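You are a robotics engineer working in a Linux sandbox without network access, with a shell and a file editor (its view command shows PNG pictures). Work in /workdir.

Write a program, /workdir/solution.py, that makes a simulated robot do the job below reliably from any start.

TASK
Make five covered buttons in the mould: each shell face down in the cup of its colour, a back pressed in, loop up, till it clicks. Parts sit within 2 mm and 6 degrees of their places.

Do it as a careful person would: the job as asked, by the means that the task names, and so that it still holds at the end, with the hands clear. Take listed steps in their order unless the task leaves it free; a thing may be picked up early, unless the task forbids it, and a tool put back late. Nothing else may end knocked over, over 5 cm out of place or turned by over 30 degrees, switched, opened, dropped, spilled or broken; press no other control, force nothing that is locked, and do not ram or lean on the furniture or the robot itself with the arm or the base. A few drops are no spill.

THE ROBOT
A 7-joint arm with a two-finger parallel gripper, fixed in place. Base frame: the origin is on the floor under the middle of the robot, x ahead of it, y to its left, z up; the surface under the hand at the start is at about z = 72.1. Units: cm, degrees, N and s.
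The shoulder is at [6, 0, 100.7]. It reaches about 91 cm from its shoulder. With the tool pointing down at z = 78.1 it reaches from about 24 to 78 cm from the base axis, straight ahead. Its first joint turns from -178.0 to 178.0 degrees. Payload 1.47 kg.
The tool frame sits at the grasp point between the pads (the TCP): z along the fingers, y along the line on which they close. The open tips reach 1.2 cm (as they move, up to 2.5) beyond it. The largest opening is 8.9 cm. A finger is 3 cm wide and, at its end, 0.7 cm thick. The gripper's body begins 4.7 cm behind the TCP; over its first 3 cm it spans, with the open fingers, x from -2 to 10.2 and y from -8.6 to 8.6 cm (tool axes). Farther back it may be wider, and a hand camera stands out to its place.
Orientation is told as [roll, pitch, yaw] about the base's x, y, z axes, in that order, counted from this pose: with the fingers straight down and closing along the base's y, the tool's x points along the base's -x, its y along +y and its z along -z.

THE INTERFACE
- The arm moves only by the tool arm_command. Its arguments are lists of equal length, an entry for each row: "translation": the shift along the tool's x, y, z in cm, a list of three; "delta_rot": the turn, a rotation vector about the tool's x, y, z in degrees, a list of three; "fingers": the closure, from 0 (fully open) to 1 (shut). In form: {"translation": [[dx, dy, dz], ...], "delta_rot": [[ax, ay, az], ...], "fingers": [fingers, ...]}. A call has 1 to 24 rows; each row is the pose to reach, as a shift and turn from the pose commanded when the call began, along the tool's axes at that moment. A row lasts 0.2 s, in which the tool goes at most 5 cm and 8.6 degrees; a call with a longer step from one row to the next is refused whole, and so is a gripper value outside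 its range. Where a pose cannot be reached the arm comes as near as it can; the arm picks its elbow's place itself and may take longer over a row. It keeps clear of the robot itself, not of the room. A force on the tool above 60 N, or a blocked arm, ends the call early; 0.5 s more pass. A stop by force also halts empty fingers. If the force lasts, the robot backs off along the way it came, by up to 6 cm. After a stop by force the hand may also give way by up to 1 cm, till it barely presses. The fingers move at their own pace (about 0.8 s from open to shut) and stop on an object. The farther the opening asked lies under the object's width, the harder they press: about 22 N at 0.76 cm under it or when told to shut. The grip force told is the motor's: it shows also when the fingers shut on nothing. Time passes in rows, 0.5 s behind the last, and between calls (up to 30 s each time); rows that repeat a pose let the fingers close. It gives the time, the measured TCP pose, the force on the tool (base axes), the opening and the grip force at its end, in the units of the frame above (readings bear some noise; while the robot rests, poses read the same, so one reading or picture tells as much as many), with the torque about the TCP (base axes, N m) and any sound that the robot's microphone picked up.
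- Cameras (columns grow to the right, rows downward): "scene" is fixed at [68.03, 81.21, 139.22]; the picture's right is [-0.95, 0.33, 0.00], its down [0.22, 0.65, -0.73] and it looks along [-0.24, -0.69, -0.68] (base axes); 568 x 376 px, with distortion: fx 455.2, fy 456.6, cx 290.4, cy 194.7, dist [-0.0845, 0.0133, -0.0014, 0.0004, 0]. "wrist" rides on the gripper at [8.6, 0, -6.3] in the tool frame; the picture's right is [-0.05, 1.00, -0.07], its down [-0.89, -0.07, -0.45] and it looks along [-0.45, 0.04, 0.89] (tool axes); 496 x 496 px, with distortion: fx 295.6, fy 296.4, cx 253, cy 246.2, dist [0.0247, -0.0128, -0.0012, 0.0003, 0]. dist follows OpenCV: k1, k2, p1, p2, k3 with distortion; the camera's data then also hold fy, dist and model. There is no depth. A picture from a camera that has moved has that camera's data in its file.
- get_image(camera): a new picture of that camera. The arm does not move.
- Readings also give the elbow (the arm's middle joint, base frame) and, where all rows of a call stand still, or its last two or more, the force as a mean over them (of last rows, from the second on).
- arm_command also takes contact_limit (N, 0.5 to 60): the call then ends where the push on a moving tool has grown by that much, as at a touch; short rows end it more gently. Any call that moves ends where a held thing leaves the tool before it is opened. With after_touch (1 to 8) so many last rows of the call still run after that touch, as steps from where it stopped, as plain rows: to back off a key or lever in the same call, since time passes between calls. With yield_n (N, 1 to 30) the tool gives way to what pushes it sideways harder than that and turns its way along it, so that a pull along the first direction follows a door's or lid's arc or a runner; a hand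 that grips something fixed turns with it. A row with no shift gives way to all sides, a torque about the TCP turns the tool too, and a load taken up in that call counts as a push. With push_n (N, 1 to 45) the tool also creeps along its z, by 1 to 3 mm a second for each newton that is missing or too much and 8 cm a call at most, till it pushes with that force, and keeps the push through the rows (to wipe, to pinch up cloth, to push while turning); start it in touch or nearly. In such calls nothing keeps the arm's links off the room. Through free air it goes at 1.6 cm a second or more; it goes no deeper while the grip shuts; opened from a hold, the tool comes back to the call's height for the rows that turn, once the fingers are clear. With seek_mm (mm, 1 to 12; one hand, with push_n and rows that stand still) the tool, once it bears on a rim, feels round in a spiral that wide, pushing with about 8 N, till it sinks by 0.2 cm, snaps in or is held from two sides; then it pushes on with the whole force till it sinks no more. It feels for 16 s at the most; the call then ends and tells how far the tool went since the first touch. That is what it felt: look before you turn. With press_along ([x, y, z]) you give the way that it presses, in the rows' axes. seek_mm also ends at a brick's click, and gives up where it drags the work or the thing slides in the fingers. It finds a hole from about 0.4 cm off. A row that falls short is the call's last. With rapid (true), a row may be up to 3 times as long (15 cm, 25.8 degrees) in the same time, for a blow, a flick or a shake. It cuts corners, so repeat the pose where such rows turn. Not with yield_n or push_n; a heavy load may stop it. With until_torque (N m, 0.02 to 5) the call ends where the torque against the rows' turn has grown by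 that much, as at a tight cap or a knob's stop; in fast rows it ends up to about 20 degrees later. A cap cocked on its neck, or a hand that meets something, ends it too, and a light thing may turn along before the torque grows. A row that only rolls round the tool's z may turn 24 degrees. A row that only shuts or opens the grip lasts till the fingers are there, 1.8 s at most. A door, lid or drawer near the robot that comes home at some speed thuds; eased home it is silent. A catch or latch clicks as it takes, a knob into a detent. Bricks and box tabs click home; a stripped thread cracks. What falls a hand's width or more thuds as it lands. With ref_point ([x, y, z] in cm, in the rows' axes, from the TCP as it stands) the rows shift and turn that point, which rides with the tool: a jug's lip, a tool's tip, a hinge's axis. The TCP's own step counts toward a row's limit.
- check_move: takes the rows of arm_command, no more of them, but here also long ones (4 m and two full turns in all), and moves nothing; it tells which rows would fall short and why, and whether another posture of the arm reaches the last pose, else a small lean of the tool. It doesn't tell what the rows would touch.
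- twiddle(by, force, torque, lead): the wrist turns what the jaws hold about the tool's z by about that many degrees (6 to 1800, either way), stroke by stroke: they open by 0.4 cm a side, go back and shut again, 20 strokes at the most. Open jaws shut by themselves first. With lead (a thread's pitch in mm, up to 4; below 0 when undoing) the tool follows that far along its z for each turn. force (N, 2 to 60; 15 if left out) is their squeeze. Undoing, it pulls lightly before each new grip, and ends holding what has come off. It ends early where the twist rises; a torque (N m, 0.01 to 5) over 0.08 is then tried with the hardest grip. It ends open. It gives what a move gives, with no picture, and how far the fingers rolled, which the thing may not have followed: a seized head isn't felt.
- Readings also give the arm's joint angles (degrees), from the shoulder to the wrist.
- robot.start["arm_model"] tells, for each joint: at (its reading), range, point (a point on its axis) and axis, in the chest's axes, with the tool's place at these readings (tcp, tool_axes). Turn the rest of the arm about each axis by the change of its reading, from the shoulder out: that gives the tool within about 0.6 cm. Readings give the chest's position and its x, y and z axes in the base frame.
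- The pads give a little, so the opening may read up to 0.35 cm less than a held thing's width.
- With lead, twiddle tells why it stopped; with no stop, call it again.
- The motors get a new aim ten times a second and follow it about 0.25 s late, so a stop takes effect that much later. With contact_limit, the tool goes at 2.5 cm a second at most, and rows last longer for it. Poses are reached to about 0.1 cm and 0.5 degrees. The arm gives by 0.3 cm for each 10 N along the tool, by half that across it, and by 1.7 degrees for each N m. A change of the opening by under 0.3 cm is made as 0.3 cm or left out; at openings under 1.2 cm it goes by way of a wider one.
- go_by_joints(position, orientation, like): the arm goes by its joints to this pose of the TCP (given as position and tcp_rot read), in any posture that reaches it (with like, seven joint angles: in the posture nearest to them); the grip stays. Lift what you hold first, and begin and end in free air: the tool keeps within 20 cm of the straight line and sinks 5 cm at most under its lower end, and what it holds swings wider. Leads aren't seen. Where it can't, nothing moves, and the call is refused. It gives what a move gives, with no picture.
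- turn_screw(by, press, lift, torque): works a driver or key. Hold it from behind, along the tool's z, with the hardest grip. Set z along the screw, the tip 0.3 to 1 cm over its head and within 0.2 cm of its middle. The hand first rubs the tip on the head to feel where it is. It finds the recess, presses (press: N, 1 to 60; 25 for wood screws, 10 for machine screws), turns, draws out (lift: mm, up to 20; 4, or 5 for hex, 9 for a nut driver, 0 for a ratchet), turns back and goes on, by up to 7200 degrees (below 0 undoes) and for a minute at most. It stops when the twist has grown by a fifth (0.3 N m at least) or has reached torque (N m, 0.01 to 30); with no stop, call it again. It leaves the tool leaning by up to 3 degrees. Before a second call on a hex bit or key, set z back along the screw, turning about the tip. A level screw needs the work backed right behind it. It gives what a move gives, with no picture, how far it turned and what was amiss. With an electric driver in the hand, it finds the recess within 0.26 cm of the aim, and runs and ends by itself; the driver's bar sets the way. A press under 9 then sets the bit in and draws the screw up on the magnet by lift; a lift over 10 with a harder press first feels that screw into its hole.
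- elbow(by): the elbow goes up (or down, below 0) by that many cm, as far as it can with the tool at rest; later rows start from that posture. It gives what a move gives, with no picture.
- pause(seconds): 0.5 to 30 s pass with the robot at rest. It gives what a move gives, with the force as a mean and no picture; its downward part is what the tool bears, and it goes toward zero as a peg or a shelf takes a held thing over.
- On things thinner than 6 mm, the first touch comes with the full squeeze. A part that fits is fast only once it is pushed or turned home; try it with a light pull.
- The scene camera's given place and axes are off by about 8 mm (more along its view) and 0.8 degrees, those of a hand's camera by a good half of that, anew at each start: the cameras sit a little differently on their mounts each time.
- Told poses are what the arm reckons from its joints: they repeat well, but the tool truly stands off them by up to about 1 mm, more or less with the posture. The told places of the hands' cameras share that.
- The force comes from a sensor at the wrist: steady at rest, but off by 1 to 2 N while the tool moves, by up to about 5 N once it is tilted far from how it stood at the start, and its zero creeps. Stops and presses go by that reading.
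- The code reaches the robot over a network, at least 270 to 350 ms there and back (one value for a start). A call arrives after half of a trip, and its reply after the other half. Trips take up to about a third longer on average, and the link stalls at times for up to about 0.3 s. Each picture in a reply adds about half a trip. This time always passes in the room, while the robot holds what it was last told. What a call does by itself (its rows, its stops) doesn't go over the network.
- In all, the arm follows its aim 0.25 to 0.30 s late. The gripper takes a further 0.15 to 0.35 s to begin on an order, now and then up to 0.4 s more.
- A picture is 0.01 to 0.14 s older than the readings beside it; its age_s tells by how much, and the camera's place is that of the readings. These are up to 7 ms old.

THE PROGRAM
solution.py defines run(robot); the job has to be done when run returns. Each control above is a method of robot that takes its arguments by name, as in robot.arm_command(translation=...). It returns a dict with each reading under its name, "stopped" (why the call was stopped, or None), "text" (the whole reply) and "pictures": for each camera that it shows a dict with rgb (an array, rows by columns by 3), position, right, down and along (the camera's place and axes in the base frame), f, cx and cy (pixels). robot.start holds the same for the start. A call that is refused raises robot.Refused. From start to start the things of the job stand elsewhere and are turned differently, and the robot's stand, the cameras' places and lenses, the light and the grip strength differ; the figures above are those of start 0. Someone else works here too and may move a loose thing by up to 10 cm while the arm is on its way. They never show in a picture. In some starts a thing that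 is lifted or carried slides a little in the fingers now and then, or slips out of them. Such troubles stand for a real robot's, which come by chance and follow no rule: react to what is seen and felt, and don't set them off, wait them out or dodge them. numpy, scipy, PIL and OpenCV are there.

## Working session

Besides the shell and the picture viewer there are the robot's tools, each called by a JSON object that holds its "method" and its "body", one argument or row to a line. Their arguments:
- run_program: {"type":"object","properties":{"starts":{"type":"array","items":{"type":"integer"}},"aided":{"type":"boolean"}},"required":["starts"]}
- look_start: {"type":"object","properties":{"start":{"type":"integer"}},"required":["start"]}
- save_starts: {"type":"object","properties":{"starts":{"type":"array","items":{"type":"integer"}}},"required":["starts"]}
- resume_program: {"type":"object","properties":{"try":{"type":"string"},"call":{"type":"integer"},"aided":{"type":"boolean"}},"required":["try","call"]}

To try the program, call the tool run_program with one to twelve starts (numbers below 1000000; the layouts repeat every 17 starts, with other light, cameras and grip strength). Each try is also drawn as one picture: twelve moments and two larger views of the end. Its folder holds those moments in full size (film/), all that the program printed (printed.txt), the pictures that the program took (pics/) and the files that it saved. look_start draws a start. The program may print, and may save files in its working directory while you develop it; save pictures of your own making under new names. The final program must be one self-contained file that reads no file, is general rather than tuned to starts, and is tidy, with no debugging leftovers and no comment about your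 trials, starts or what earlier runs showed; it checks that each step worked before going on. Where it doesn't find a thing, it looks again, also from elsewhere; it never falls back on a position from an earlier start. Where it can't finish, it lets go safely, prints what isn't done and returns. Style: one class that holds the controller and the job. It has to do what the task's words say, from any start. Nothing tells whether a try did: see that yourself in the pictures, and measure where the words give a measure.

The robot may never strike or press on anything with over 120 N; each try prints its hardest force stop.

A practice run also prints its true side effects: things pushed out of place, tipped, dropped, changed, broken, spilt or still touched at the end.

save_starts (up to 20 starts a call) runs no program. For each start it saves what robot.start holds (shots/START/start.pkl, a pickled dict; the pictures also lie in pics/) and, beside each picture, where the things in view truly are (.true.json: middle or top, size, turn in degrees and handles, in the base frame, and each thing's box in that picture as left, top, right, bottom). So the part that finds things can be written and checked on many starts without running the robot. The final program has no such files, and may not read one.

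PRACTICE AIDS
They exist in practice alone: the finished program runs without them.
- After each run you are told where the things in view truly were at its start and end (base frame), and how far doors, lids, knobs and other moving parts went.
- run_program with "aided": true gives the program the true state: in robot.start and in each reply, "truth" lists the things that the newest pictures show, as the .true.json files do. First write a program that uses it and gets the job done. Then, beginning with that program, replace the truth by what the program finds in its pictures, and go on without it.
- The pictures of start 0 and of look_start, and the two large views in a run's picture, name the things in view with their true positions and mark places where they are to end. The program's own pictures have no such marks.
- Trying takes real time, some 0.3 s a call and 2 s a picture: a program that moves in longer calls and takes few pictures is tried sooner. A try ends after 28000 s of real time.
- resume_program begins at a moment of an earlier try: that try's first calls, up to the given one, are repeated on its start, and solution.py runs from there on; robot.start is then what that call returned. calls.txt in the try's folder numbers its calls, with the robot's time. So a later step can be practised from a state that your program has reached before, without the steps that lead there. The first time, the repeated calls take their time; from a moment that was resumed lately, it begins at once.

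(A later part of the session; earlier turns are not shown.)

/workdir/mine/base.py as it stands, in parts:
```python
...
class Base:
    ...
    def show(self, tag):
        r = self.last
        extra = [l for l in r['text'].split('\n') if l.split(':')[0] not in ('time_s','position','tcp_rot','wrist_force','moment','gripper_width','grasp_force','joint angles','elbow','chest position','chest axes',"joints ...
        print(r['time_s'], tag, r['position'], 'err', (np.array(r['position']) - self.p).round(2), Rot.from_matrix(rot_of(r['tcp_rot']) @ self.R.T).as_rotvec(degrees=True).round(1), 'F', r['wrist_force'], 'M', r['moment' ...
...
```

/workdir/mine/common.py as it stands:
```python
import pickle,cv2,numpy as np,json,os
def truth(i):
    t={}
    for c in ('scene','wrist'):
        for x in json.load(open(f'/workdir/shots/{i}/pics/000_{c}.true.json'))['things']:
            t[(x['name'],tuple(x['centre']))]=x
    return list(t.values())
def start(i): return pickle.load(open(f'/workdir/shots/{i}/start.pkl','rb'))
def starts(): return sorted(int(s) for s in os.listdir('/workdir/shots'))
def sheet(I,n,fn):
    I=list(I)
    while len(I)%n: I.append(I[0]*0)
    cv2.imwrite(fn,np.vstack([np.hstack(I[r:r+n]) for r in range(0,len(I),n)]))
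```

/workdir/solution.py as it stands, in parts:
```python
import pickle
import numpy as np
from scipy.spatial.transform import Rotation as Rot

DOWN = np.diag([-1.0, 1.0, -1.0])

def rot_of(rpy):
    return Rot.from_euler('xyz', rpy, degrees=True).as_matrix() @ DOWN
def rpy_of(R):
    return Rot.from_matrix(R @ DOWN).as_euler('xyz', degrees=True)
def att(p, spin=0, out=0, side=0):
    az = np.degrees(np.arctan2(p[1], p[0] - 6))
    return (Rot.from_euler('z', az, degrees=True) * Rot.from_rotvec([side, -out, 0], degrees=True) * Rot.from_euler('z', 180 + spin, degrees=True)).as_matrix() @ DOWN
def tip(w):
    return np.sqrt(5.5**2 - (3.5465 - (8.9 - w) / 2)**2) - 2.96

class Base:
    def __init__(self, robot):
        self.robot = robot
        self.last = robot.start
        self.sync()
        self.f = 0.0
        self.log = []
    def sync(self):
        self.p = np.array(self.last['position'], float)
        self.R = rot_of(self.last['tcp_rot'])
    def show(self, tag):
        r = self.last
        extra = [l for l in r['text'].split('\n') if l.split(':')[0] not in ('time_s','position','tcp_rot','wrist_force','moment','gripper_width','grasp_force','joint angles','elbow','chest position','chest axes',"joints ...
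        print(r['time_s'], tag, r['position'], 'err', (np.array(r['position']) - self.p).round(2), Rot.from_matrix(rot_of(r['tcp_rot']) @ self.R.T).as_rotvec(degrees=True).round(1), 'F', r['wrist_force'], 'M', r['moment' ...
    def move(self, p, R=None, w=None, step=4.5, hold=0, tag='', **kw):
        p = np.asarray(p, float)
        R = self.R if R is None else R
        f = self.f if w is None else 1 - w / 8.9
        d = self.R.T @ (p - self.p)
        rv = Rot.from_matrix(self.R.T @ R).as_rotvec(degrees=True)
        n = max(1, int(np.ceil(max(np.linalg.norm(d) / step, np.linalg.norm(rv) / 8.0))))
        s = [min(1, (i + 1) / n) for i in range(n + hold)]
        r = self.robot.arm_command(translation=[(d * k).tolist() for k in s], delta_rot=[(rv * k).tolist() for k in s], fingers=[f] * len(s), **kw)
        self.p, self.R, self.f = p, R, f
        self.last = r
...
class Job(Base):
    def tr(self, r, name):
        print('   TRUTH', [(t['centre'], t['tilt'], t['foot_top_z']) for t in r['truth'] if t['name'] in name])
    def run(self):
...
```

View /workdir/mine/o.png

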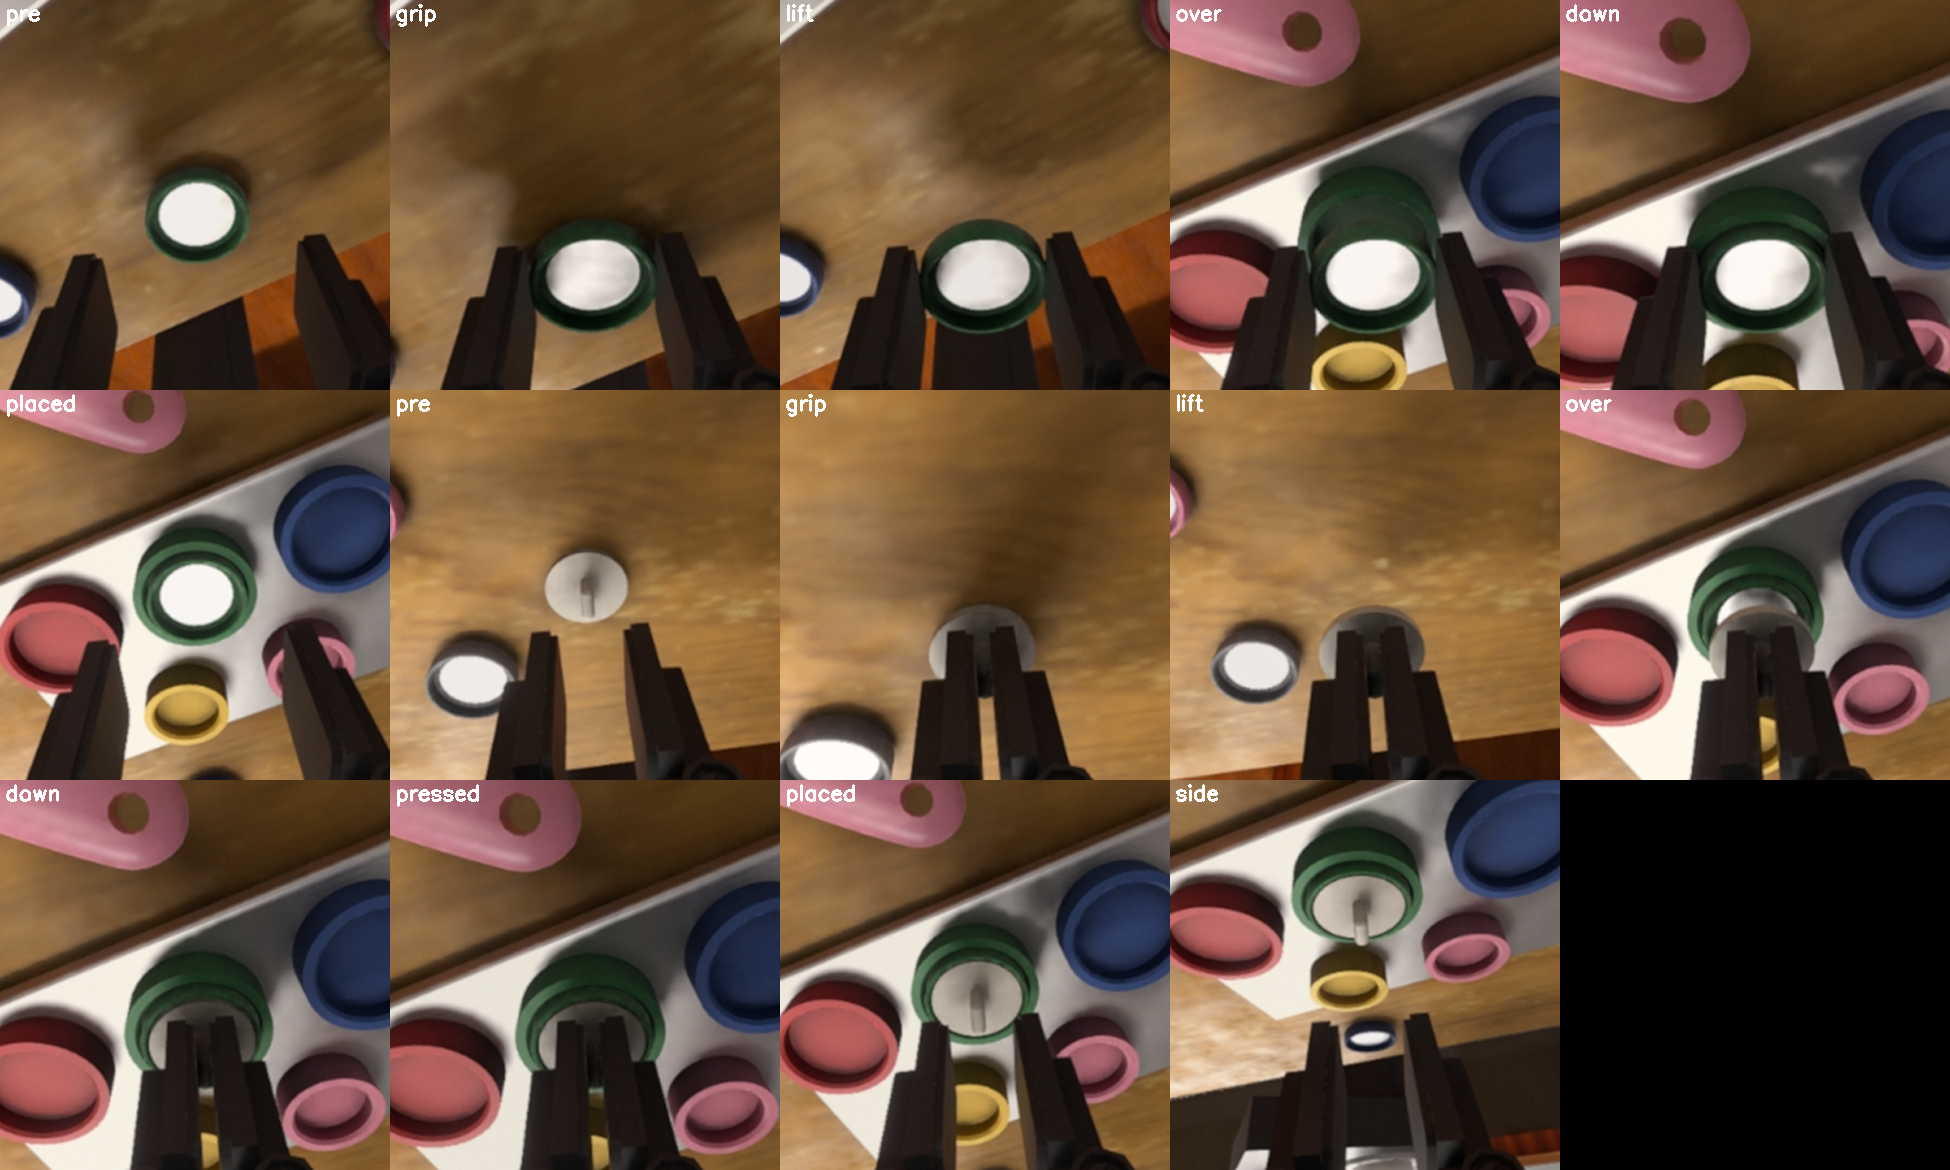

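```bash
mkdir -p /workdir/src && cd /workdir/src && cat > a_head.py <<'EOF'
"""Make five covered buttons: seat each shell in the cup of its colour and snap a back into it.

Lengths are in cm, angles in degrees, forces in N.  A hand pose is the vector
[x, y, z, spin, out, side]: the point between the fingertips, the hand's turn about its own axis
(0: camera on the side away from the robot) and its lean away from the robot and sideways.
"""
import itertools
from types import SimpleNamespace

import cv2
import numpy as np
from scipy import ndimage
from scipy.optimize import least_squares
from scipy.spatial.transform import Rotation

# The mould and the parts at nominal size; their common scale is measured.
CUP_PLACES = np.array([[-6.0, 2.9], [0.0, 2.9], [6.0, 2.9], [-3.0, -2.9], [3.0, -2.9]])
CUP_SIZES = ("large", "large", "large", "small", "small")
PLATE_HALF = np.array([9.25, 6.0])
PLATE_TOP, CUP_FLOOR, CUP_TOP = 1.2, 1.8, 2.5
CUP_RADIUS = {"large": 2.4, "small": 1.95}
SHELL_RADIUS = {"large": 1.9, "small": 1.45}
LINING_RADIUS = {"large": 1.4, "small": 0.95}
BACK_RADIUS = {"large": 1.63, "small": 1.18}
SHELL_FLOOR, LINING_TOP, SHELL_TOP = 0.6, 0.65, 1.1
DISC_TOP, LOOP_TOP, LOOP_HALF = 0.45, 1.65, np.array([0.6, 0.19])
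PAINT = {"red": (185, 55, 60), "green": (60, 125, 75), "blue": (45, 70, 135),
         "yellow": (225, 185, 60), "pink": (225, 135, 165)}
COLOURS = {"large": ("red", "green", "blue"), "small": ("yellow", "pink")}

TABLE_ABOUT = 72.1
FULL_OPENING = 8.9
TIP_REACH = 2.5
POINTING_DOWN = np.diag([-1.0, 1.0, -1.0])
UP = np.array([0.0, 0.0, 1.0])


# ---------------------------------------------------------------- geometry

def unit(v):
    return v / np.maximum(np.linalg.norm(v, axis=-1, keepdims=True), 1e-9)


def wrap(angle, period=360.0):
    return (angle + period / 2) % period - period / 2


def heading(angle):
    """Level unit vectors at these angles."""
    a = np.radians(angle)
    return np.stack([np.cos(a), np.sin(a), np.zeros_like(a)], -1)


def turned(xy, angle):
    """Plane vectors turned by an angle."""
    c, s = np.cos(np.radians(angle)), np.sin(np.radians(angle))
    return np.stack([c * xy[..., 0] - s * xy[..., 1], s * xy[..., 0] + c * xy[..., 1]], -1)


def at_height(xy, z):
    xy = np.asarray(xy, float)
    return np.concatenate([xy, np.broadcast_to(z, xy.shape[:-1])[..., None]], -1)


def spokes(count):
    return heading(np.arange(count) * 360.0 / count)


def grid(*axes):
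    """All combinations of the values, along a last axis."""
    return np.stack(np.meshgrid(*axes, indexing="ij"), -1)


def turn_matrix(vector):
    return Rotation.from_rotvec(vector, degrees=True).as_matrix()


def tool_axes(tcp_rot):
    return Rotation.from_euler("xyz", tcp_rot, degrees=True).as_matrix() @ POINTING_DOWN


def tip_reach(opening):
    """How far the fingertips lie beyond the TCP; they swing on links of 5.5 cm."""
    return TIP_REACH - 5.5 + np.sqrt(5.5 ** 2 - (opening / 2 - 0.9) ** 2)


EOF
cat > b_cam.py <<'EOF'
# ---------------------------------------------------------------- pictures

def make_view(picture, reading=None):
    """A picture with its camera; with the arm's reading, the hand in it is masked."""
    axes = np.array([picture["right"], picture["down"], picture["along"]], float).T
    view = SimpleNamespace(
        rgb=np.asarray(picture["rgb"], np.float32),
        told_place=np.array(picture["position"], float),
        told_axes=Rotation.from_matrix(axes).as_matrix(),
        focal=np.array([picture["f"], picture.get("fy", picture["f"])]),
        middle=np.array([picture["cx"], picture["cy"]]),
        dist=np.array(picture.get("dist", np.zeros(5)), float))
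    remount(view, np.zeros(6))
    view.open = np.ones(view.rgb.shape[:2], np.uint8)
    return view


def remount(view, mount):
    """Correct the camera's told pose by a shift and a turn in its own axes."""
    view.place = view.told_place + view.told_axes @ mount[:3]
    view.axes = view.told_axes @ turn_matrix(mount[3:])


def project(view, points):
    """Pixels of points; those behind or far beside the camera land outside the picture."""
    q = (points - view.place) @ view.axes
    depth = np.maximum(q[..., 2], 1e-3)
    x, y = np.clip(q[..., 0] / depth, -1.6, 1.6), np.clip(q[..., 1] / depth, -1.6, 1.6)
    r = x * x + y * y
    k1, k2, p1, p2, k3 = view.dist
    gain = 1 + r * (k1 + r * (k2 + r * k3))
    bent = np.stack([x * gain + 2 * p1 * x * y + p2 * (r + 2 * x * x),
                     y * gain + p1 * (r + 2 * y * y) + 2 * p2 * x * y], -1)
    return bent * view.focal + view.middle


def colours_at(view, pixels):
    """Colours at an array of pixels, rows by columns by 2."""
    return cv2.remap(view.rgb, pixels.astype(np.float32), None, cv2.INTER_CUBIC,
                     borderMode=cv2.BORDER_REPLICATE).clip(0, 255)


def mask_at(mask, pixels):
    """A mask's values at pixels, false outside the picture."""
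    u, v = np.rint(pixels[..., 0]).astype(int), np.rint(pixels[..., 1]).astype(int)
    inside = (u >= 0) & (v >= 0) & (u < mask.shape[1]) & (v < mask.shape[0])
    return inside & (mask[v * inside, u * inside] > 0)


def plan_view(view, centre, half, z, step):
    """The picture laid onto a level plane: its points, their colours and which are in sight."""
    line = np.arange(-round(half / step), round(half / step) + 1) * step
    xy = grid(centre[0] + line, centre[1] + line)
    pixels = project(view, at_height(xy, z))
    return xy, colours_at(view, pixels), mask_at(view.open, pixels)


def tint(rgb):
    """Colour without brightness; a colour cast adds a constant to it."""
    level = np.log(np.asarray(rgb, np.float32) + 10.0)
    return level - level.mean(-1, keepdims=True)


def peaks(score, spacing, least, most):
    """Indices of the highest local maxima of a map."""
    found = np.argwhere((score == ndimage.maximum_filter(score, spacing)) & (score > least))
    return [tuple(i) for i in found[np.argsort(-score[tuple(found.T)])[:most]]]


EOF
cat > c_mould.py <<'EOF'
# ---------------------------------------------------------------- the mould

def cup_places(mould):
    return mould.xy + turned(CUP_PLACES * mould.scale, mould.yaw)


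def spot_mould(view, centre, half, table):
    """Find the five painted cups on their grey plate roughly; None if they don't show."""
    rims = np.concatenate([place + (CUP_RADIUS[size] - 0.5) * spokes(8)[:, :2]
                           for place, size in zip(CUP_PLACES, CUP_SIZES)])
    bare = np.array([[-7.5, -4.5], [7.5, -4.5], [-7.5, -2.5], [7.5, -2.5], [0.0, -4.8]])
    probes = np.concatenate([rims, bare])
    heights = table + np.repeat([CUP_TOP, PLATE_TOP], [len(rims), len(bare)])
    orders = [a + b for a in itertools.permutations(COLOURS["large"])
              for b in itertools.permutations(COLOURS["small"])]
    order_index = np.array([[list(PAINT).index(name) for name in order] for order in orders])
    paints = tint(list(PAINT.values()))

    def best_of(guesses):
        xy = guesses[:, None, :2] + turned(probes * guesses[:, 3, None, None], guesses[:, 2:3])
        pixels = project(view, at_height(xy, heights))
        tints, seen = tint(colours_at(view, pixels)), mask_at(view.open, pixels)
        plate = tints[:, len(rims):]
        cast = np.median(plate, axis=1, keepdims=True).clip(-0.12, 0.12)
        misses = np.linalg.norm((tints[:, :len(rims)] - cast)[:, :, None] - paints, axis=-1)
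        misses = np.minimum(misses / np.linalg.norm(paints, axis=1), 1.0)
        misses[~seen[:, :len(rims)]] = 0.6
        misses = misses.reshape(len(guesses), 5, 8, 5).mean(2)
        costs = misses[:, np.arange(5), order_index].mean(-1)
        costs += 0.4 * np.linalg.norm(plate - cast, axis=-1).clip(0, 0.4).mean(1, keepdims=True)
        guess, order = np.unravel_index(costs.argmin(), costs.shape)
        return costs[guess, order], guesses[guess], orders[order]

    xy, colours, seen = plan_view(view, centre, half, table + CUP_TOP, 0.5)
    tints = tint(colours)
    blueness = cv2.GaussianBlur((tints[..., 2] - tints[..., :2].max(-1)).clip(0) * seen, (0, 0), 3)
    found = []
    for peak in peaks(blueness, 9, 0.06, 12):
        guesses = [[*(xy[peak] - turned(place, yaw)), yaw, 1.0]
                   for place in CUP_PLACES[:3] for yaw in range(0, 360, 6)]
        cost, guess, order = best_of(np.array(guesses))
        for stride in (1.0, 0.6, 0.3, 0.15):
            steps = grid(*[[-1, 0, 1]] * 4).reshape(-1, 4) * [0.6, 0.6, 4.0, 0.04] * stride
            cost, guess, order = best_of(guess + steps)
        found.append(SimpleNamespace(xy=guess[:2], yaw=guess[2], scale=guess[3], colours=order, cost=cost))
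    return min((mould for mould in found if mould.cost < 0.55), key=lambda m: m.cost, default=None)


EOF
cat a_head.py b_cam.py c_mould.py > ../mine/S.py; cd ../mine; cat > t1.py <<'EOF'
from common import *
import S,time
LAY=pickle.load(open('layouts.pkl','rb'))
for i in starts():
    d=start(i); m=[x for x in LAY[i%17] if 'mould' in x['name']][0]; o=f'{i} '
    for cam in ('scene','wrist'):
        t=time.time(); r=S.spot_mould(S.make_view(d['pictures'][cam]),[6,0],90,72.1)
        o+=' | none' if r is None else ' | %.2f %s %.0f %.2f %s'%(r.cost,(r.xy-m['centre'][:2]).round(1),S.wrap(r.yaw-m['yaw']),r.scale-m['size'][0]/18.5,''.join(c[0] for c in r.colours))
    print(o,'%.2f'%(time.time()-t))
EOF
python3 t1.py
```

```text
0  | 0.28 [-1.  -0.5] 1 -0.01 rgbyp | 0.11 [-0.6 -0.2] -1 -0.01 rgbyp 0.03
1  | 0.20 [-2.  -0.3] 1 -0.02 rgbyp | 0.23 [-0.4 -0.5] 2 0.02 rgbyp 0.03
2  | 0.42 [-1.6 -1.3] 0 0.01 rgbyp | 0.27 [ 0.3 -0.6] 1 0.01 rgbyp 0.03
3  | 0.43 [1.1 0.1] 0 -0.01 rgbyp | 0.21 [-0.2 -0.2] 1 -0.03 rgbyp 0.03
4  | 0.26 [-0.2 -0.5] 1 -0.01 rgbyp | 0.22 [-0.8  0.4] -0 -0.02 rgbyp 0.04
5  | 0.18 [0.3 0.2] 0 0.01 rgbyp | 0.21 [ 0.3 -0.7] 0 0.02 rgbyp 0.03
6  | 0.29 [-1.6 -1.6] -0 0.02 rgbyp | 0.16 [ 0.2 -0.3] 0 -0.02 rgbyp 0.04
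7  | 0.19 [0.3 1.6] 0 -0.03 rgbyp | 0.21 [-1.8 -0.5] -0 -0.02 rgbyp 0.03
8  | 0.40 [ 0.3 -0.2] -1 -0.01 rgbyp | none 0.04
9  | 0.24 [-0.4  2. ] 0 -0.04 rgbyp | 0.13 [-1.4 -0.6] 1 -0.05 rgbyp 0.04
10  | 0.16 [-1.5  0.5] -0 -0.03 rgbyp | 0.15 [-0.2 -0.3] 0 -0.05 rgbyp 0.03
11  | 0.24 [ 0.9 -1.9] -0 0.03 rgbyp | 0.27 [-0.5  0.4] 1 -0.01 rgbyp 0.03
12  | 0.27 [-1.   0.3] 0 0.02 rgbyp | 0.17 [-0.5 -0.1] 1 0.03 rgbyp 0.03
13  | 0.28 [1.  0.5] -0 -0.04 rgbyp | 0.13 [-1.3 -1. ] -1 -0.07 rgbyp 0.03
14  | 0.26 [-1.5  1.5] 1 0.02 rgbyp | 0.33 [-0.3  0.1] 5 0.02 rgbyp 0.03
15  | 0.22 [0.9 0.1] 0 -0.00 rgbyp | 0.11 [-0.3 -0.3] -1 -0.00 rgbyp 0.08
16  | 0.20 [-0.7 -0.9] -3 -0.01 rgbyp | 0.25 [-0.6 -0.1] 2 -0.05 rgbyp 0.03
17  | 0.37 [0.4 0.5] -1 -0.01 rgbyp | 0.12 [-0.   0.1] 0 -0.01 rgbyp 0.05
18  | 0.13 [-0.9 -0.2] 1 0.01 rgbyp | 0.14 [-0.8 -0.4] 1 -0.03 rgbyp 0.04
19  | 0.20 [-0.4 -2.5] -1 0.03 rgbyp | 0.14 [ 0.2 -0.4] 1 0.01 rgbyp 0.03
20  | 0.16 [ 0.  -1.7] 1 0.00 rgbyp | none 0.02
21  | 0.50 [ 0.3 -1.4] -0 0.00 rgbyp | none 0.03
22  | 0.40 [-0.8  0.4] -1 -0.00 rgbyp | 0.19 [-0.2 -0.6] 2 0.00 rgbyp 0.05
23  | 0.18 [-0.4  1.6] 0 -0.00 rgbyp | 0.47 [-0.9 -0.8] 3 -0.05 rgbyp 0.03
24  | 0.32 [1.1 1. ] -0 -0.03 rgbyp | 0.10 [-1.  0.] -0 -0.05 rgbyp 0.04
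25  | 0.27 [ 0.4 -1.7] -1 -0.01 rgbyp | 0.14 [-0.5  0.3] 0 -0.01 rgbyp 0.10
26  | 0.32 [0.6 0.1] 1 -0.02 rgbyp | 0.40 [-0.5 -1.3] 5 -0.06 rgbyp 0.03
27  | 0.22 [-0.5  0. ] 0 -0.04 rgbyp | 0.19 [-0.5 -0.8] -1 -0.05 rgbyp 0.03
28  | 0.28 [ 0.4 -0.9] -0 -0.01 rgbyp | 0.20 [-2.6  0.3] 1 -0.04 rgbyp 0.03
29  | 0.42 [ 0.  -1.1] -0 -0.01 rgbyp | none 0.02
30  | 0.19 [-0.6  0.1] -0 -0.02 rgbyp | 0.21 [-3.2  0.8] 2 -0.07 rgbyp 0.03
31  | 0.35 [-0.3  1.9] -1 -0.01 rgbyp | 0.12 [-0.6  0.2] -1 -0.03 rgbyp 0.04
32  | 0.17 [ 2.1 -0.5] 0 -0.03 rgbyp | 0.26 [ 0.1 -0.5] 0 -0.01 rgbyp 0.05
33  | 0.33 [0.1 0.1] 1 -0.02 rgbyp | 0.55 [-0.2 -1.8] -4 -0.05 rgbyp 0.03
34  | 0.40 [-0.5 -0.4] -1 -0.02 rgbyp | 0.22 [-0.5 -0.9] -1 -0.02 rgbyp 0.04
35  | 0.24 [-0.1 -0.7] -2 -0.02 rgbyp | 0.25 [-0.3 -0.3] 0 -0.01 rgbyp 0.03
36  | 0.24 [-0.2 -0.1] 0 0.02 rgbyp | 0.17 [ 0.2 -0.9] -0 -0.02 rgbyp 0.05
37  | 0.36 [ 1.3 -1.1] -2 -0.02 rgbyp | 0.23 [-0.6  0.2] 0 -0.01 rgbyp 0.03
38  | 0.46 [ 0.6 -0.9] -0 -0.02 rgbyp | 0.54 [8.1 1.7] 156 0.13 rbgyp 0.03
39  | 0.25 [ 0.4 -0.5] -1 0.03 rgbyp | 0.15 [-0.4 -0.2] 0 -0.02 rgbyp 0.03
40  | 0.40 [ 0.6 -0.1] 0 0.01 rgbyp | 0.09 [-0.9 -0.2] 0 0.01 rgbyp 0.05
41  | 0.18 [ 0.1 -0.2] 1 0.01 rgbyp | 0.13 [-1.3 -1.3] -0 -0.00 rgbyp 0.04
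42  | 0.26 [-2.5  1.4] 0 0.01 rgbyp | 0.09 [-0.   0.5] -1 -0.01 rgbyp 0.03
43  | 0.27 [-0.2 -0.9] 1 -0.04 rgbyp | 0.19 [-2.3  0.8] 1 -0.07 rgbyp 0.04
44  | 0.17 [1. 1.] 1 0.00 rgbyp | 0.52 [-0.2 -2.7] 0 -0.06 rgbyp 0.03
45  | 0.37 [-0.9  0.3] -2 -0.02 rgbyp | none 0.02
46  | 0.18 [-1.2  1.2] -0 -0.01 rgbyp | 0.11 [-0.7 -0.3] -2 0.01 rgbyp 0.04
47  | 0.23 [-1.7  1. ] -0 -0.02 rgbyp | 0.25 [-1.8  0.3] -1 -0.05 rgbyp 0.06
48  | 0.32 [-1.2 -0.4] -0 0.05 rgbyp | 0.30 [-0.7 -0.9] -1 -0.02 rgbyp 0.03
49  | 0.20 [ 0.2 -2.7] 4 -0.07 rgbyp | 0.11 [ 0.  -0.1] 0 -0.04 rgbyp 0.05
50  | 0.20 [-0.4  2.9] 0 -0.03 rgbyp | 0.17 [0.3 0.9] -4 -0.02 rgbyp 0.03
51  | 0.31 [-1.6  0. ] -1 -0.00 rgbyp | 0.19 [ 0.1 -0.1] 0 0.03 rgbyp 0.03
52  | 0.17 [ 0.3 -0.3] 2 0.01 rgbyp | 0.18 [-2.1  0.1] -3 -0.07 rgbyp 0.04
53  | 0.15 [-0.9 -1. ] -0 0.00 rgbyp | 0.20 [-0.3 -1. ] 4 -0.02 rgbyp 0.04
54  | 0.31 [ 0.7 -1.7] 0 -0.02 rgbyp | 0.21 [-0.7 -1. ] 2 -0.00 rgbyp 0.04
55  | 0.23 [2.1 0. ] 0 -0.02 rgbyp | 0.19 [-1.6 -1.2] -0 -0.02 rgbyp 0.03
56  | 0.20 [-0.7  1.3] 1 0.02 rgbyp | 0.19 [ 0.9 -0.2] 3 0.05 rgbyp 0.04
```

```bash
cd /workdir/src && cat > m_motion0.py <<'EOF'
class ButtonMaker:
    def __init__(self, robot):
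        self.robot = robot
        self.reading = robot.start
        model = robot.start["arm_model"]
        points = np.array(model["point"], float)
        self.shoulder = np.array(robot.start["chest position"], float) + points[0]
        self.upper_arm = np.linalg.norm(points[3] - points[0])
        self.forearm = np.linalg.norm(points[5] - points[3])
        behind = points[5] - np.array(model["tcp"], float)
        self.wrist_back = TIP_REACH - behind @ np.array(model["axis"][6], float)
        self.wrist_aside = np.linalg.norm(np.cross(behind, model["axis"][6]))
        self.pose = self.measured()
        self.opening = FULL_OPENING
        self.table = TABLE_ABOUT
        self.mount = np.zeros(6)

    def bearing(self, place):
        return np.degrees(np.arctan2(place[..., 1] - self.shoulder[1], place[..., 0] - self.shoulder[0]))

    def distance(self, place):
        return np.linalg.norm(place[..., :2] - self.shoulder[:2], axis=-1)

    def place_at(self, distance, bearing):
        return self.shoulder[:2] + np.asarray(distance)[..., None] * heading(bearing)[..., :2]

    def axes(self, pose):
        """The tool's axes at one pose or at a row of poses."""
        bearing = self.bearing(pose)
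        lean = turned(np.stack([pose[..., 5], -pose[..., 4]], -1), bearing)
        yaw = np.asarray(bearing + 180.0 + pose[..., 3])
        return turn_matrix(at_height(lean, 0.0)) @ turn_matrix(yaw[..., None] * UP) @ POINTING_DOWN

    def measured(self):
        """The hand's pose by the last reading."""
        axes = tool_axes(self.reading["tcp_rot"])
        tip = np.array(self.reading["position"], float) + TIP_REACH * axes[:, 2]
        lean = unit(np.cross(-UP, axes[:, 2])) * np.degrees(np.arccos(np.clip(-axes[2, 2], -1, 1)))
        upright = turn_matrix(-lean) @ axes
        bearing = self.bearing(tip)
        side, inward = turned(lean[:2], -bearing)
        return np.array([*tip, wrap(np.degrees(np.arctan2(upright[1, 0], upright[0, 0])) - bearing), -inward, side])

    def sweep(self, start, end, stride):
        """Poses on an arc round the shoulder, no more than a stride and a row's turn apart."""
        a, b = (np.array([self.distance(p), self.bearing(p), *p[2:]]) for p in (start, end))
        change = b - a
        change[1] = wrap(change[1])
        turn = abs(change[1] + change[3]) + np.linalg.norm(change[4:]) + 0.5 * min(abs(change[1]), abs(change[3]))
        length = np.linalg.norm([change[0], np.radians(change[1]) * max(a[0], b[0]), change[2]])
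        count = max(1, int(np.ceil(max(length / stride, turn / 8.0))))
        rows = a + change * np.linspace(0, 1, count + 1)[1:, None]
        return np.column_stack([self.place_at(rows[:, 0], rows[:, 1]), rows[:, 2:]])

    def command(self, rows, **options):
        """Send poses as one call; true if the hand ended at the last of them."""
        start, axes = self.axes(self.pose), self.axes(rows)
        shifts = (rows[:, :3] - TIP_REACH * axes[:, :, 2]) - (self.pose[:3] - TIP_REACH * start[:, 2])
        self.reading = self.robot.arm_command(
            translation=(shifts @ start).tolist(),
            delta_rot=Rotation.from_matrix(start.T @ axes).as_rotvec(degrees=True).tolist(),
            fingers=[float(np.clip(1 - self.opening / FULL_OPENING, 0, 1))] * len(rows), **options)
        now = self.measured()
        miss = np.abs(now - rows[-1])
        arrived = not self.reading["stopped"] and miss[:3].max() < 0.3 and miss[3:].max() < 1.0
        self.pose = rows[-1].copy() if arrived else now
        if not arrived: print('not arrived', miss.round(2), self.reading['text'])
        return arrived

    def move(self, *poses, stride=4.4, **options):
        stops = [self.pose, *(np.asarray(pose, float) for pose in poses)]
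        rows = np.concatenate([self.sweep(a, b, stride) for a, b in zip(stops, stops[1:])])
        return all(self.command(part, **options) for part in np.array_split(rows, -(-len(rows) // 22)))

    def wrist(self, poses):
        along = self.axes(poses)[..., 2]
        top = poses[..., :3] - self.wrist_back * along
        reach = top - self.shoulder
        return top - self.wrist_aside * unit(reach - (reach * along).sum(-1, keepdims=True) * along)

    def look(self, tag=None):
        self.robot.tag = tag
        return make_view(self.robot.get_image(camera="wrist")["pictures"]["wrist"], self.reading)

EOF
python3 - <<'EOF'
import pickle
LAY=pickle.load(open('/workdir/mine/layouts.pkl','rb'))
small={l:[(x['name'],x['centre'][:2],x.get('tilt',0),x.get('foot_top_z',[0])[0]) for x in v] for l,v in LAY.items()}
src=''.join(open(f).read() for f in ('a_head.py','b_cam.py','c_mould.py','m_motion0.py'))
src+='''
import pickle
LAY=%r
class Rec:
    def __init__(s,robot): s.r=robot; s.start=robot.start; s.last=robot.start; s.log=[]; s.tag=None
    def __getattr__(s,n):
        def f(**k):
            o=getattr(s.r,n)(**k)
            if 'position' in o: s.last=o
            if n=='get_image': s.log.append((s.tag,s.last,o))
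            return o
        return f
def run(robot):
    robot=Rec(robot)
    try: collect(robot)
    finally: pickle.dump(dict(start=robot.start,log=robot.log),open('log.pkl','wb'))
def collect(robot):
    J=ButtonMaker(robot)
    t=[t for t in robot.start['truth'] if t['name']=='red button shell'][0]
    lay=[v for v in LAY.values() if any(n==t['name'] and np.linalg.norm(np.subtract(c,t['centre'][:2]))<.5 for n,c,_,_ in v)][0]
    z0=t['foot_top_z'][0]
    rng=np.random.default_rng(int(robot.start['position'][0]*100+1000))
    m=min((m for m in (spot_mould(make_view(p),J.shoulder,90,J.table) for p in robot.start['pictures'].values()) if m),key=lambda m:m.cost)
    b=J.bearing(m.xy)
    J.move(np.r_[J.pose[:2],108,J.pose[3:]])
    goal=np.r_[J.place_at(48,b),108,0,0,0]; R=J.axes(goal)
    J.reading=robot.go_by_joints(position=(goal[:3]-TIP_REACH*R[:,2]).tolist(),orientation=Rotation.from_matrix(R@POINTING_DOWN).as_euler('xyz',degrees=True).tolist(),like=[float(b),0,0,100,0,80,0])
    J.pose=goal
    for r,a,out in ((48,0,20),(48,-32,20),(74,-36,28),(74,-12,28),(74,12,28),(74,36,28),(48,32,20)):
        J.move(np.r_[J.place_at(r,b+a),J.table+28,0,out,0]); J.look('survey')
        print(J.reading['joint angles'])
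    tall=[np.array(c) for n,c,tilt,_ in lay if tilt==90]
    J.move(np.r_[m.xy-3*heading(b)[:2],z0+28,0 if not tall else -150,0,0])
    for spin,h,out in ((-150,9,0),(-90,5,0),(0,13,0),(0,6,0),(90,12,8),(150,5,0)):
        if tall and spin==0: continue
        p=np.r_[m.xy-3*heading(b)[:2]*bool(tall),z0+h,spin,out,0]
        if tall and spin==90:
            J.move(np.r_[J.pose[:2],z0+22,J.pose[3:]],np.r_[p[:2],z0+22,p[3:]])
        J.move(p); J.look('mould')
    J.opening=5.3
    for n,c,_,_ in sorted((x for x in lay if 'shell' in x[0] or 'back' in x[0]),key=lambda x:J.bearing(np.array(x[1]))):
        c=np.array(c)
        near=tall and np.linalg.norm(tall[0]-c)<19
        p=np.r_[c,z0+(25 if near else rng.uniform(5,7)),rng.uniform(-150,150),0,0]
        if J.distance(c)>66: p[3]*=.3; p[2]=max(p[2],z0+7.5)
        while np.linalg.norm(J.wrist(p)-J.shoulder)>J.upper_arm+J.forearm-1.2: p[4]+=1
        hi=z0+(26 if tall else 12)
        J.opening=5.3 if 'shell' in n else 1.8
        J.move(np.r_[J.pose[:2],hi,J.pose[3],J.pose[4]+10,0],np.r_[p[:2],hi,p[3],p[4]+10,0],p); J.look((n,c))
        print(n,p.round(1),J.reading['joint angles'])
    J.move(np.r_[J.pose[:2],z0+26,J.pose[3],J.pose[4]+10,0])
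''' % small
open('/workdir/solution.py','w').write(src)
EOF
```

```text
(no output)
```

{"method": "run_program", "body": {
  "starts": [2,3],
  "aided": true
}}

```text
start 2: the program ran to its end; ended at 119 s after 57 calls; force stops 0; side effects: none; picture: runs/006_start2/film.png
truly, at the start (base frame, cm): red button shell middle [30.4, 62.1, 72.9], turned -172.0 degrees; green button shell middle [33.3, 39.5, 72.9], turned -120.0 degrees; blue button shell middle [42.9, 34.0, 72.9], turned 101.0 degrees; yellow button shell middle [10.8, 54.7, 72.9], turned -172.0 degrees; pink button shell middle [24.8, 63.5, 72.9], turned 115.0 degrees; large button back middle [63.3, 31.9, 73.2], turned 66.0 degrees; large button back middle [65.7, 50.9, 73.2], turned 147.0 degrees; large button back middle [36.1, 76.1, 73.2], turned -72.0 degrees; small button back middle [59.8, 46.5, 73.2], turned -62.0 degrees; small button back middle [26.6, 43.2, 73.2], turned -64.0 degrees; button mould middle [44.1, 47.5, 73.6], turned -27.0 degrees
truly, at the end (base frame, cm): red button shell middle [30.4, 62.1, 72.9], turned -172.0 degrees; green button shell middle [33.3, 39.5, 72.9], turned -120.0 degrees; blue button shell middle [42.9, 34.0, 72.9], turned 101.0 degrees; yellow button shell middle [10.8, 54.7, 72.9], turned -172.0 degrees; pink button shell middle [24.8, 63.5, 72.9], turned 115.0 degrees; large button back middle [63.3, 31.9, 73.2], turned 66.0 degrees; large button back middle [65.7, 50.9, 73.2], turned 147.0 degrees; large button back middle [36.1, 76.1, 73.2], turned -72.0 degrees; small button back middle [59.8, 46.5, 73.2], turned -62.0 degrees; small button back middle [26.6, 43.2, 73.2], turned -64.0 degrees; grey button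 shell middle [21.3, 51.6, 72.9], turned 90.0 degrees; button mould middle [44.1, 47.5, 73.6], turned -27.0 degrees
[50.2, -15.6, 0.4, 130.3, 0.1, 45.3, -0.1]
[32.0, -16.0, -12.3, 130.3, -5.1, 45.5, 3.8]
[26.3, 31.7, -16.3, 76.0, 12.0, 45.8, -6.5]
[43.8, 31.1, -7.0, 75.9, 4.8, 45.4, -2.5]
[62.7, 30.9, -0.1, 76.0, -0.4, 45.4, 0.4]
[81.3, 31.1, 7.2, 76.0, -5.4, 45.4, 2.8]
[73.6, -15.7, 8.4, 130.2, 3.3, 45.3, -2.4]
large button back [ 63.3  31.9  78.4 -13.2   0.    0. ] [34.9, 46.7, -8.5, 75.3, 7.5, 58.5, 9.0]
large button back [65.7 50.9 79.9  8.  17.   0. ] [40.6, 63.5, -0.3, 47.9, 0.4, 51.4, -8.2]
small button back [59.8 46.5 79.9 44.   1.   0. ] [38.6, 60.4, 5.0, 48.3, -4.6, 70.3, -42.4]
blue button shell [  42.9   34.    78.2 -109.6    0.     0. ] [61.7, 20.2, -19.6, 120.7, 10.4, 40.4, 102.3]
green button shell [33.3 39.5 78.5 81.2  0.   0. ] [59.2, 15.6, -3.8, 125.5, 1.4, 39.0, -82.2]
small button back [  26.6   43.2   77.5 -138.5    0.     0. ] [71.4, 16.7, -6.9, 126.3, 3.6, 37.1, 135.7]
large button back [36.1 76.1 79.9 28.4 25.   0. ] [59.3, 67.8, 20.9, 46.4, -25.3, 43.6, -19.0]
red button shell [30.4 62.1 79.9 27.5  0.   0. ] [53.6, 50.3, 23.7, 69.9, -20.1, 63.6, -17.6]
grey button shell [ 21.3  51.6  77.8 -41.7   0.    0. ] [57.1, 26.6, 17.6, 111.5, -11.2, 43.7, 49.1]
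pink button shell [24.8 63.5 79.9 -9.1  0.   0. ] [60.0, 48.5, 20.7, 72.2, -17.2, 62.2, 17.6]
yellow button shell [  10.8   54.7   79.  -139.8    0.     0. ] [79.6, 26.1, 6.0, 108.5, -3.9, 45.7, 142.8]

start 3: the program ran to its end; ended at 131 s after 56 calls; force stops 0; side effects: none; picture: runs/006_start3/film.png
truly, at the start (base frame, cm): red button shell middle [24.7, 44.9, 72.6], turned 37.0 degrees; green button shell middle [58.7, 36.6, 72.6], turned -178.0 degrees; blue button shell middle [77.5, 27.9, 72.6], turned 177.0 degrees; yellow button shell middle [46.8, 67.5, 72.6], turned -34.0 degrees; pink button shell middle [34.3, 33.3, 72.6], turned 105.0 degrees; large button back middle [72.5, 25.6, 72.8], turned 135.0 degrees; large button back middle [58.1, 27.4, 72.8], turned 31.0 degrees; large button back middle [61.1, 43.1, 72.8], turned -59.0 degrees; small button back middle [41.4, 30.9, 72.8], turned 157.0 degrees; small button back middle [31.8, 54.1, 72.8], turned -12.0 degrees; lint roller middle [45.0, 59.8, 82.4], turned 157.0 degrees; button mould middle [46.5, 45.3, 73.2], turned -3.0 degrees; grey button shell middle [21.2, 50.8, 72.6], turned 133.0 degrees
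truly, at the end (base frame, cm): red button shell middle [24.7, 44.9, 72.6], turned 37.0 degrees; green button shell middle [58.7, 36.6, 72.6], turned -178.0 degrees; blue button shell middle [77.5, 27.9, 72.6], turned 177.0 degrees; yellow button shell middle [46.8, 67.5, 72.6], turned -34.0 degrees; pink button shell middle [34.3, 33.3, 72.6], turned 105.0 degrees; large button back middle [72.5, 25.6, 72.8], turned 135.0 degrees; large button back middle [58.1, 27.4, 72.8], turned 31.0 degrees; large button back middle [61.1, 43.1, 72.8], turned -59.0 degrees; small button back middle [41.4, 30.9, 72.8], turned 157.0 degrees; small button back middle [31.8, 54.1, 72.8], turned -12.0 degrees; grey button shell middle [21.2, 50.8, 72.6], turned 133.0 degrees; lint roller middle [45.0, 59.8, 82.4], turned 157.0 degrees; button mould middle [46.5, 45.3, 73.2], turned -3.0 degrees
[48.7, -15.7, -0.5, 130.4, -0.3, 45.1, 0.2]
[30.6, -16.0, -13.5, 130.2, -5.1, 45.5, 3.5]
[21.9, 31.8, -13.6, 75.4, 9.9, 46.1, -5.5]
[39.5, 31.0, -4.6, 76.0, 3.0, 45.3, -1.6]
[58.5, 31.1, 2.2, 75.8, -1.7, 45.4, 0.9]
[77.4, 31.0, 9.2, 76.3, -6.7, 45.0, 3.5]
[69.3, -15.7, 10.0, 130.1, 4.3, 45.5, -3.1]
large button back [ 72.5  25.6  79.6 -39.1   1.    0. ] [20.6, 61.3, 1.3, 47.1, -1.4, 70.5, 39.7]
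blue button shell [77.5 27.9 79.6 36.1 13.   0. ] [16.4, 63.8, 11.1, 47.1, -11.7, 57.2, -31.9]
large button back [  58.1   27.4   78.9 -130.9    0.     0. ] [34.1, 33.0, -7.6, 98.0, 5.6, 49.4, 127.3]
green button shell [58.7 36.6 78.4 23.9  0.   0. ] [26.4, 43.8, 11.5, 80.7, -9.5, 56.4, -18.6]
large button back [61.1 43.1 79.6  4.6  0.   0. ] [33.3, 58.2, 9.6, 52.9, -8.7, 69.3, -0.9]
small button back [  41.4   30.9   78.9 -130.2    0.     0. ] [36.6, 13.6, 4.5, 127.6, -1.9, 38.9, 131.6]
pink button shell [ 34.3  33.3  78.  -25.    0.    0. ] [50.5, 9.5, -1.0, 135.2, 0.7, 35.3, 24.4]
yellow button shell [ 46.8  67.5  97.1 -29.1  24.    0. ] [58.3, 50.8, 1.2, 46.0, -1.1, 59.3, 29.5]
small button back [  31.8   54.1   97.1 -140.8    0.     0. ] [76.7, 25.8, -16.4, 78.9, 7.2, 76.2, 136.3]
red button shell [ 24.7  44.9  78.2 -58.9   0.    0. ] [80.2, 17.2, -13.1, 124.3, 6.2, 39.0, 54.7]
grey button shell [  21.2   50.8   78.  -115.8    0.     0. ] [81.8, 24.3, -9.0, 113.7, 5.5, 42.4, 112.3]
```

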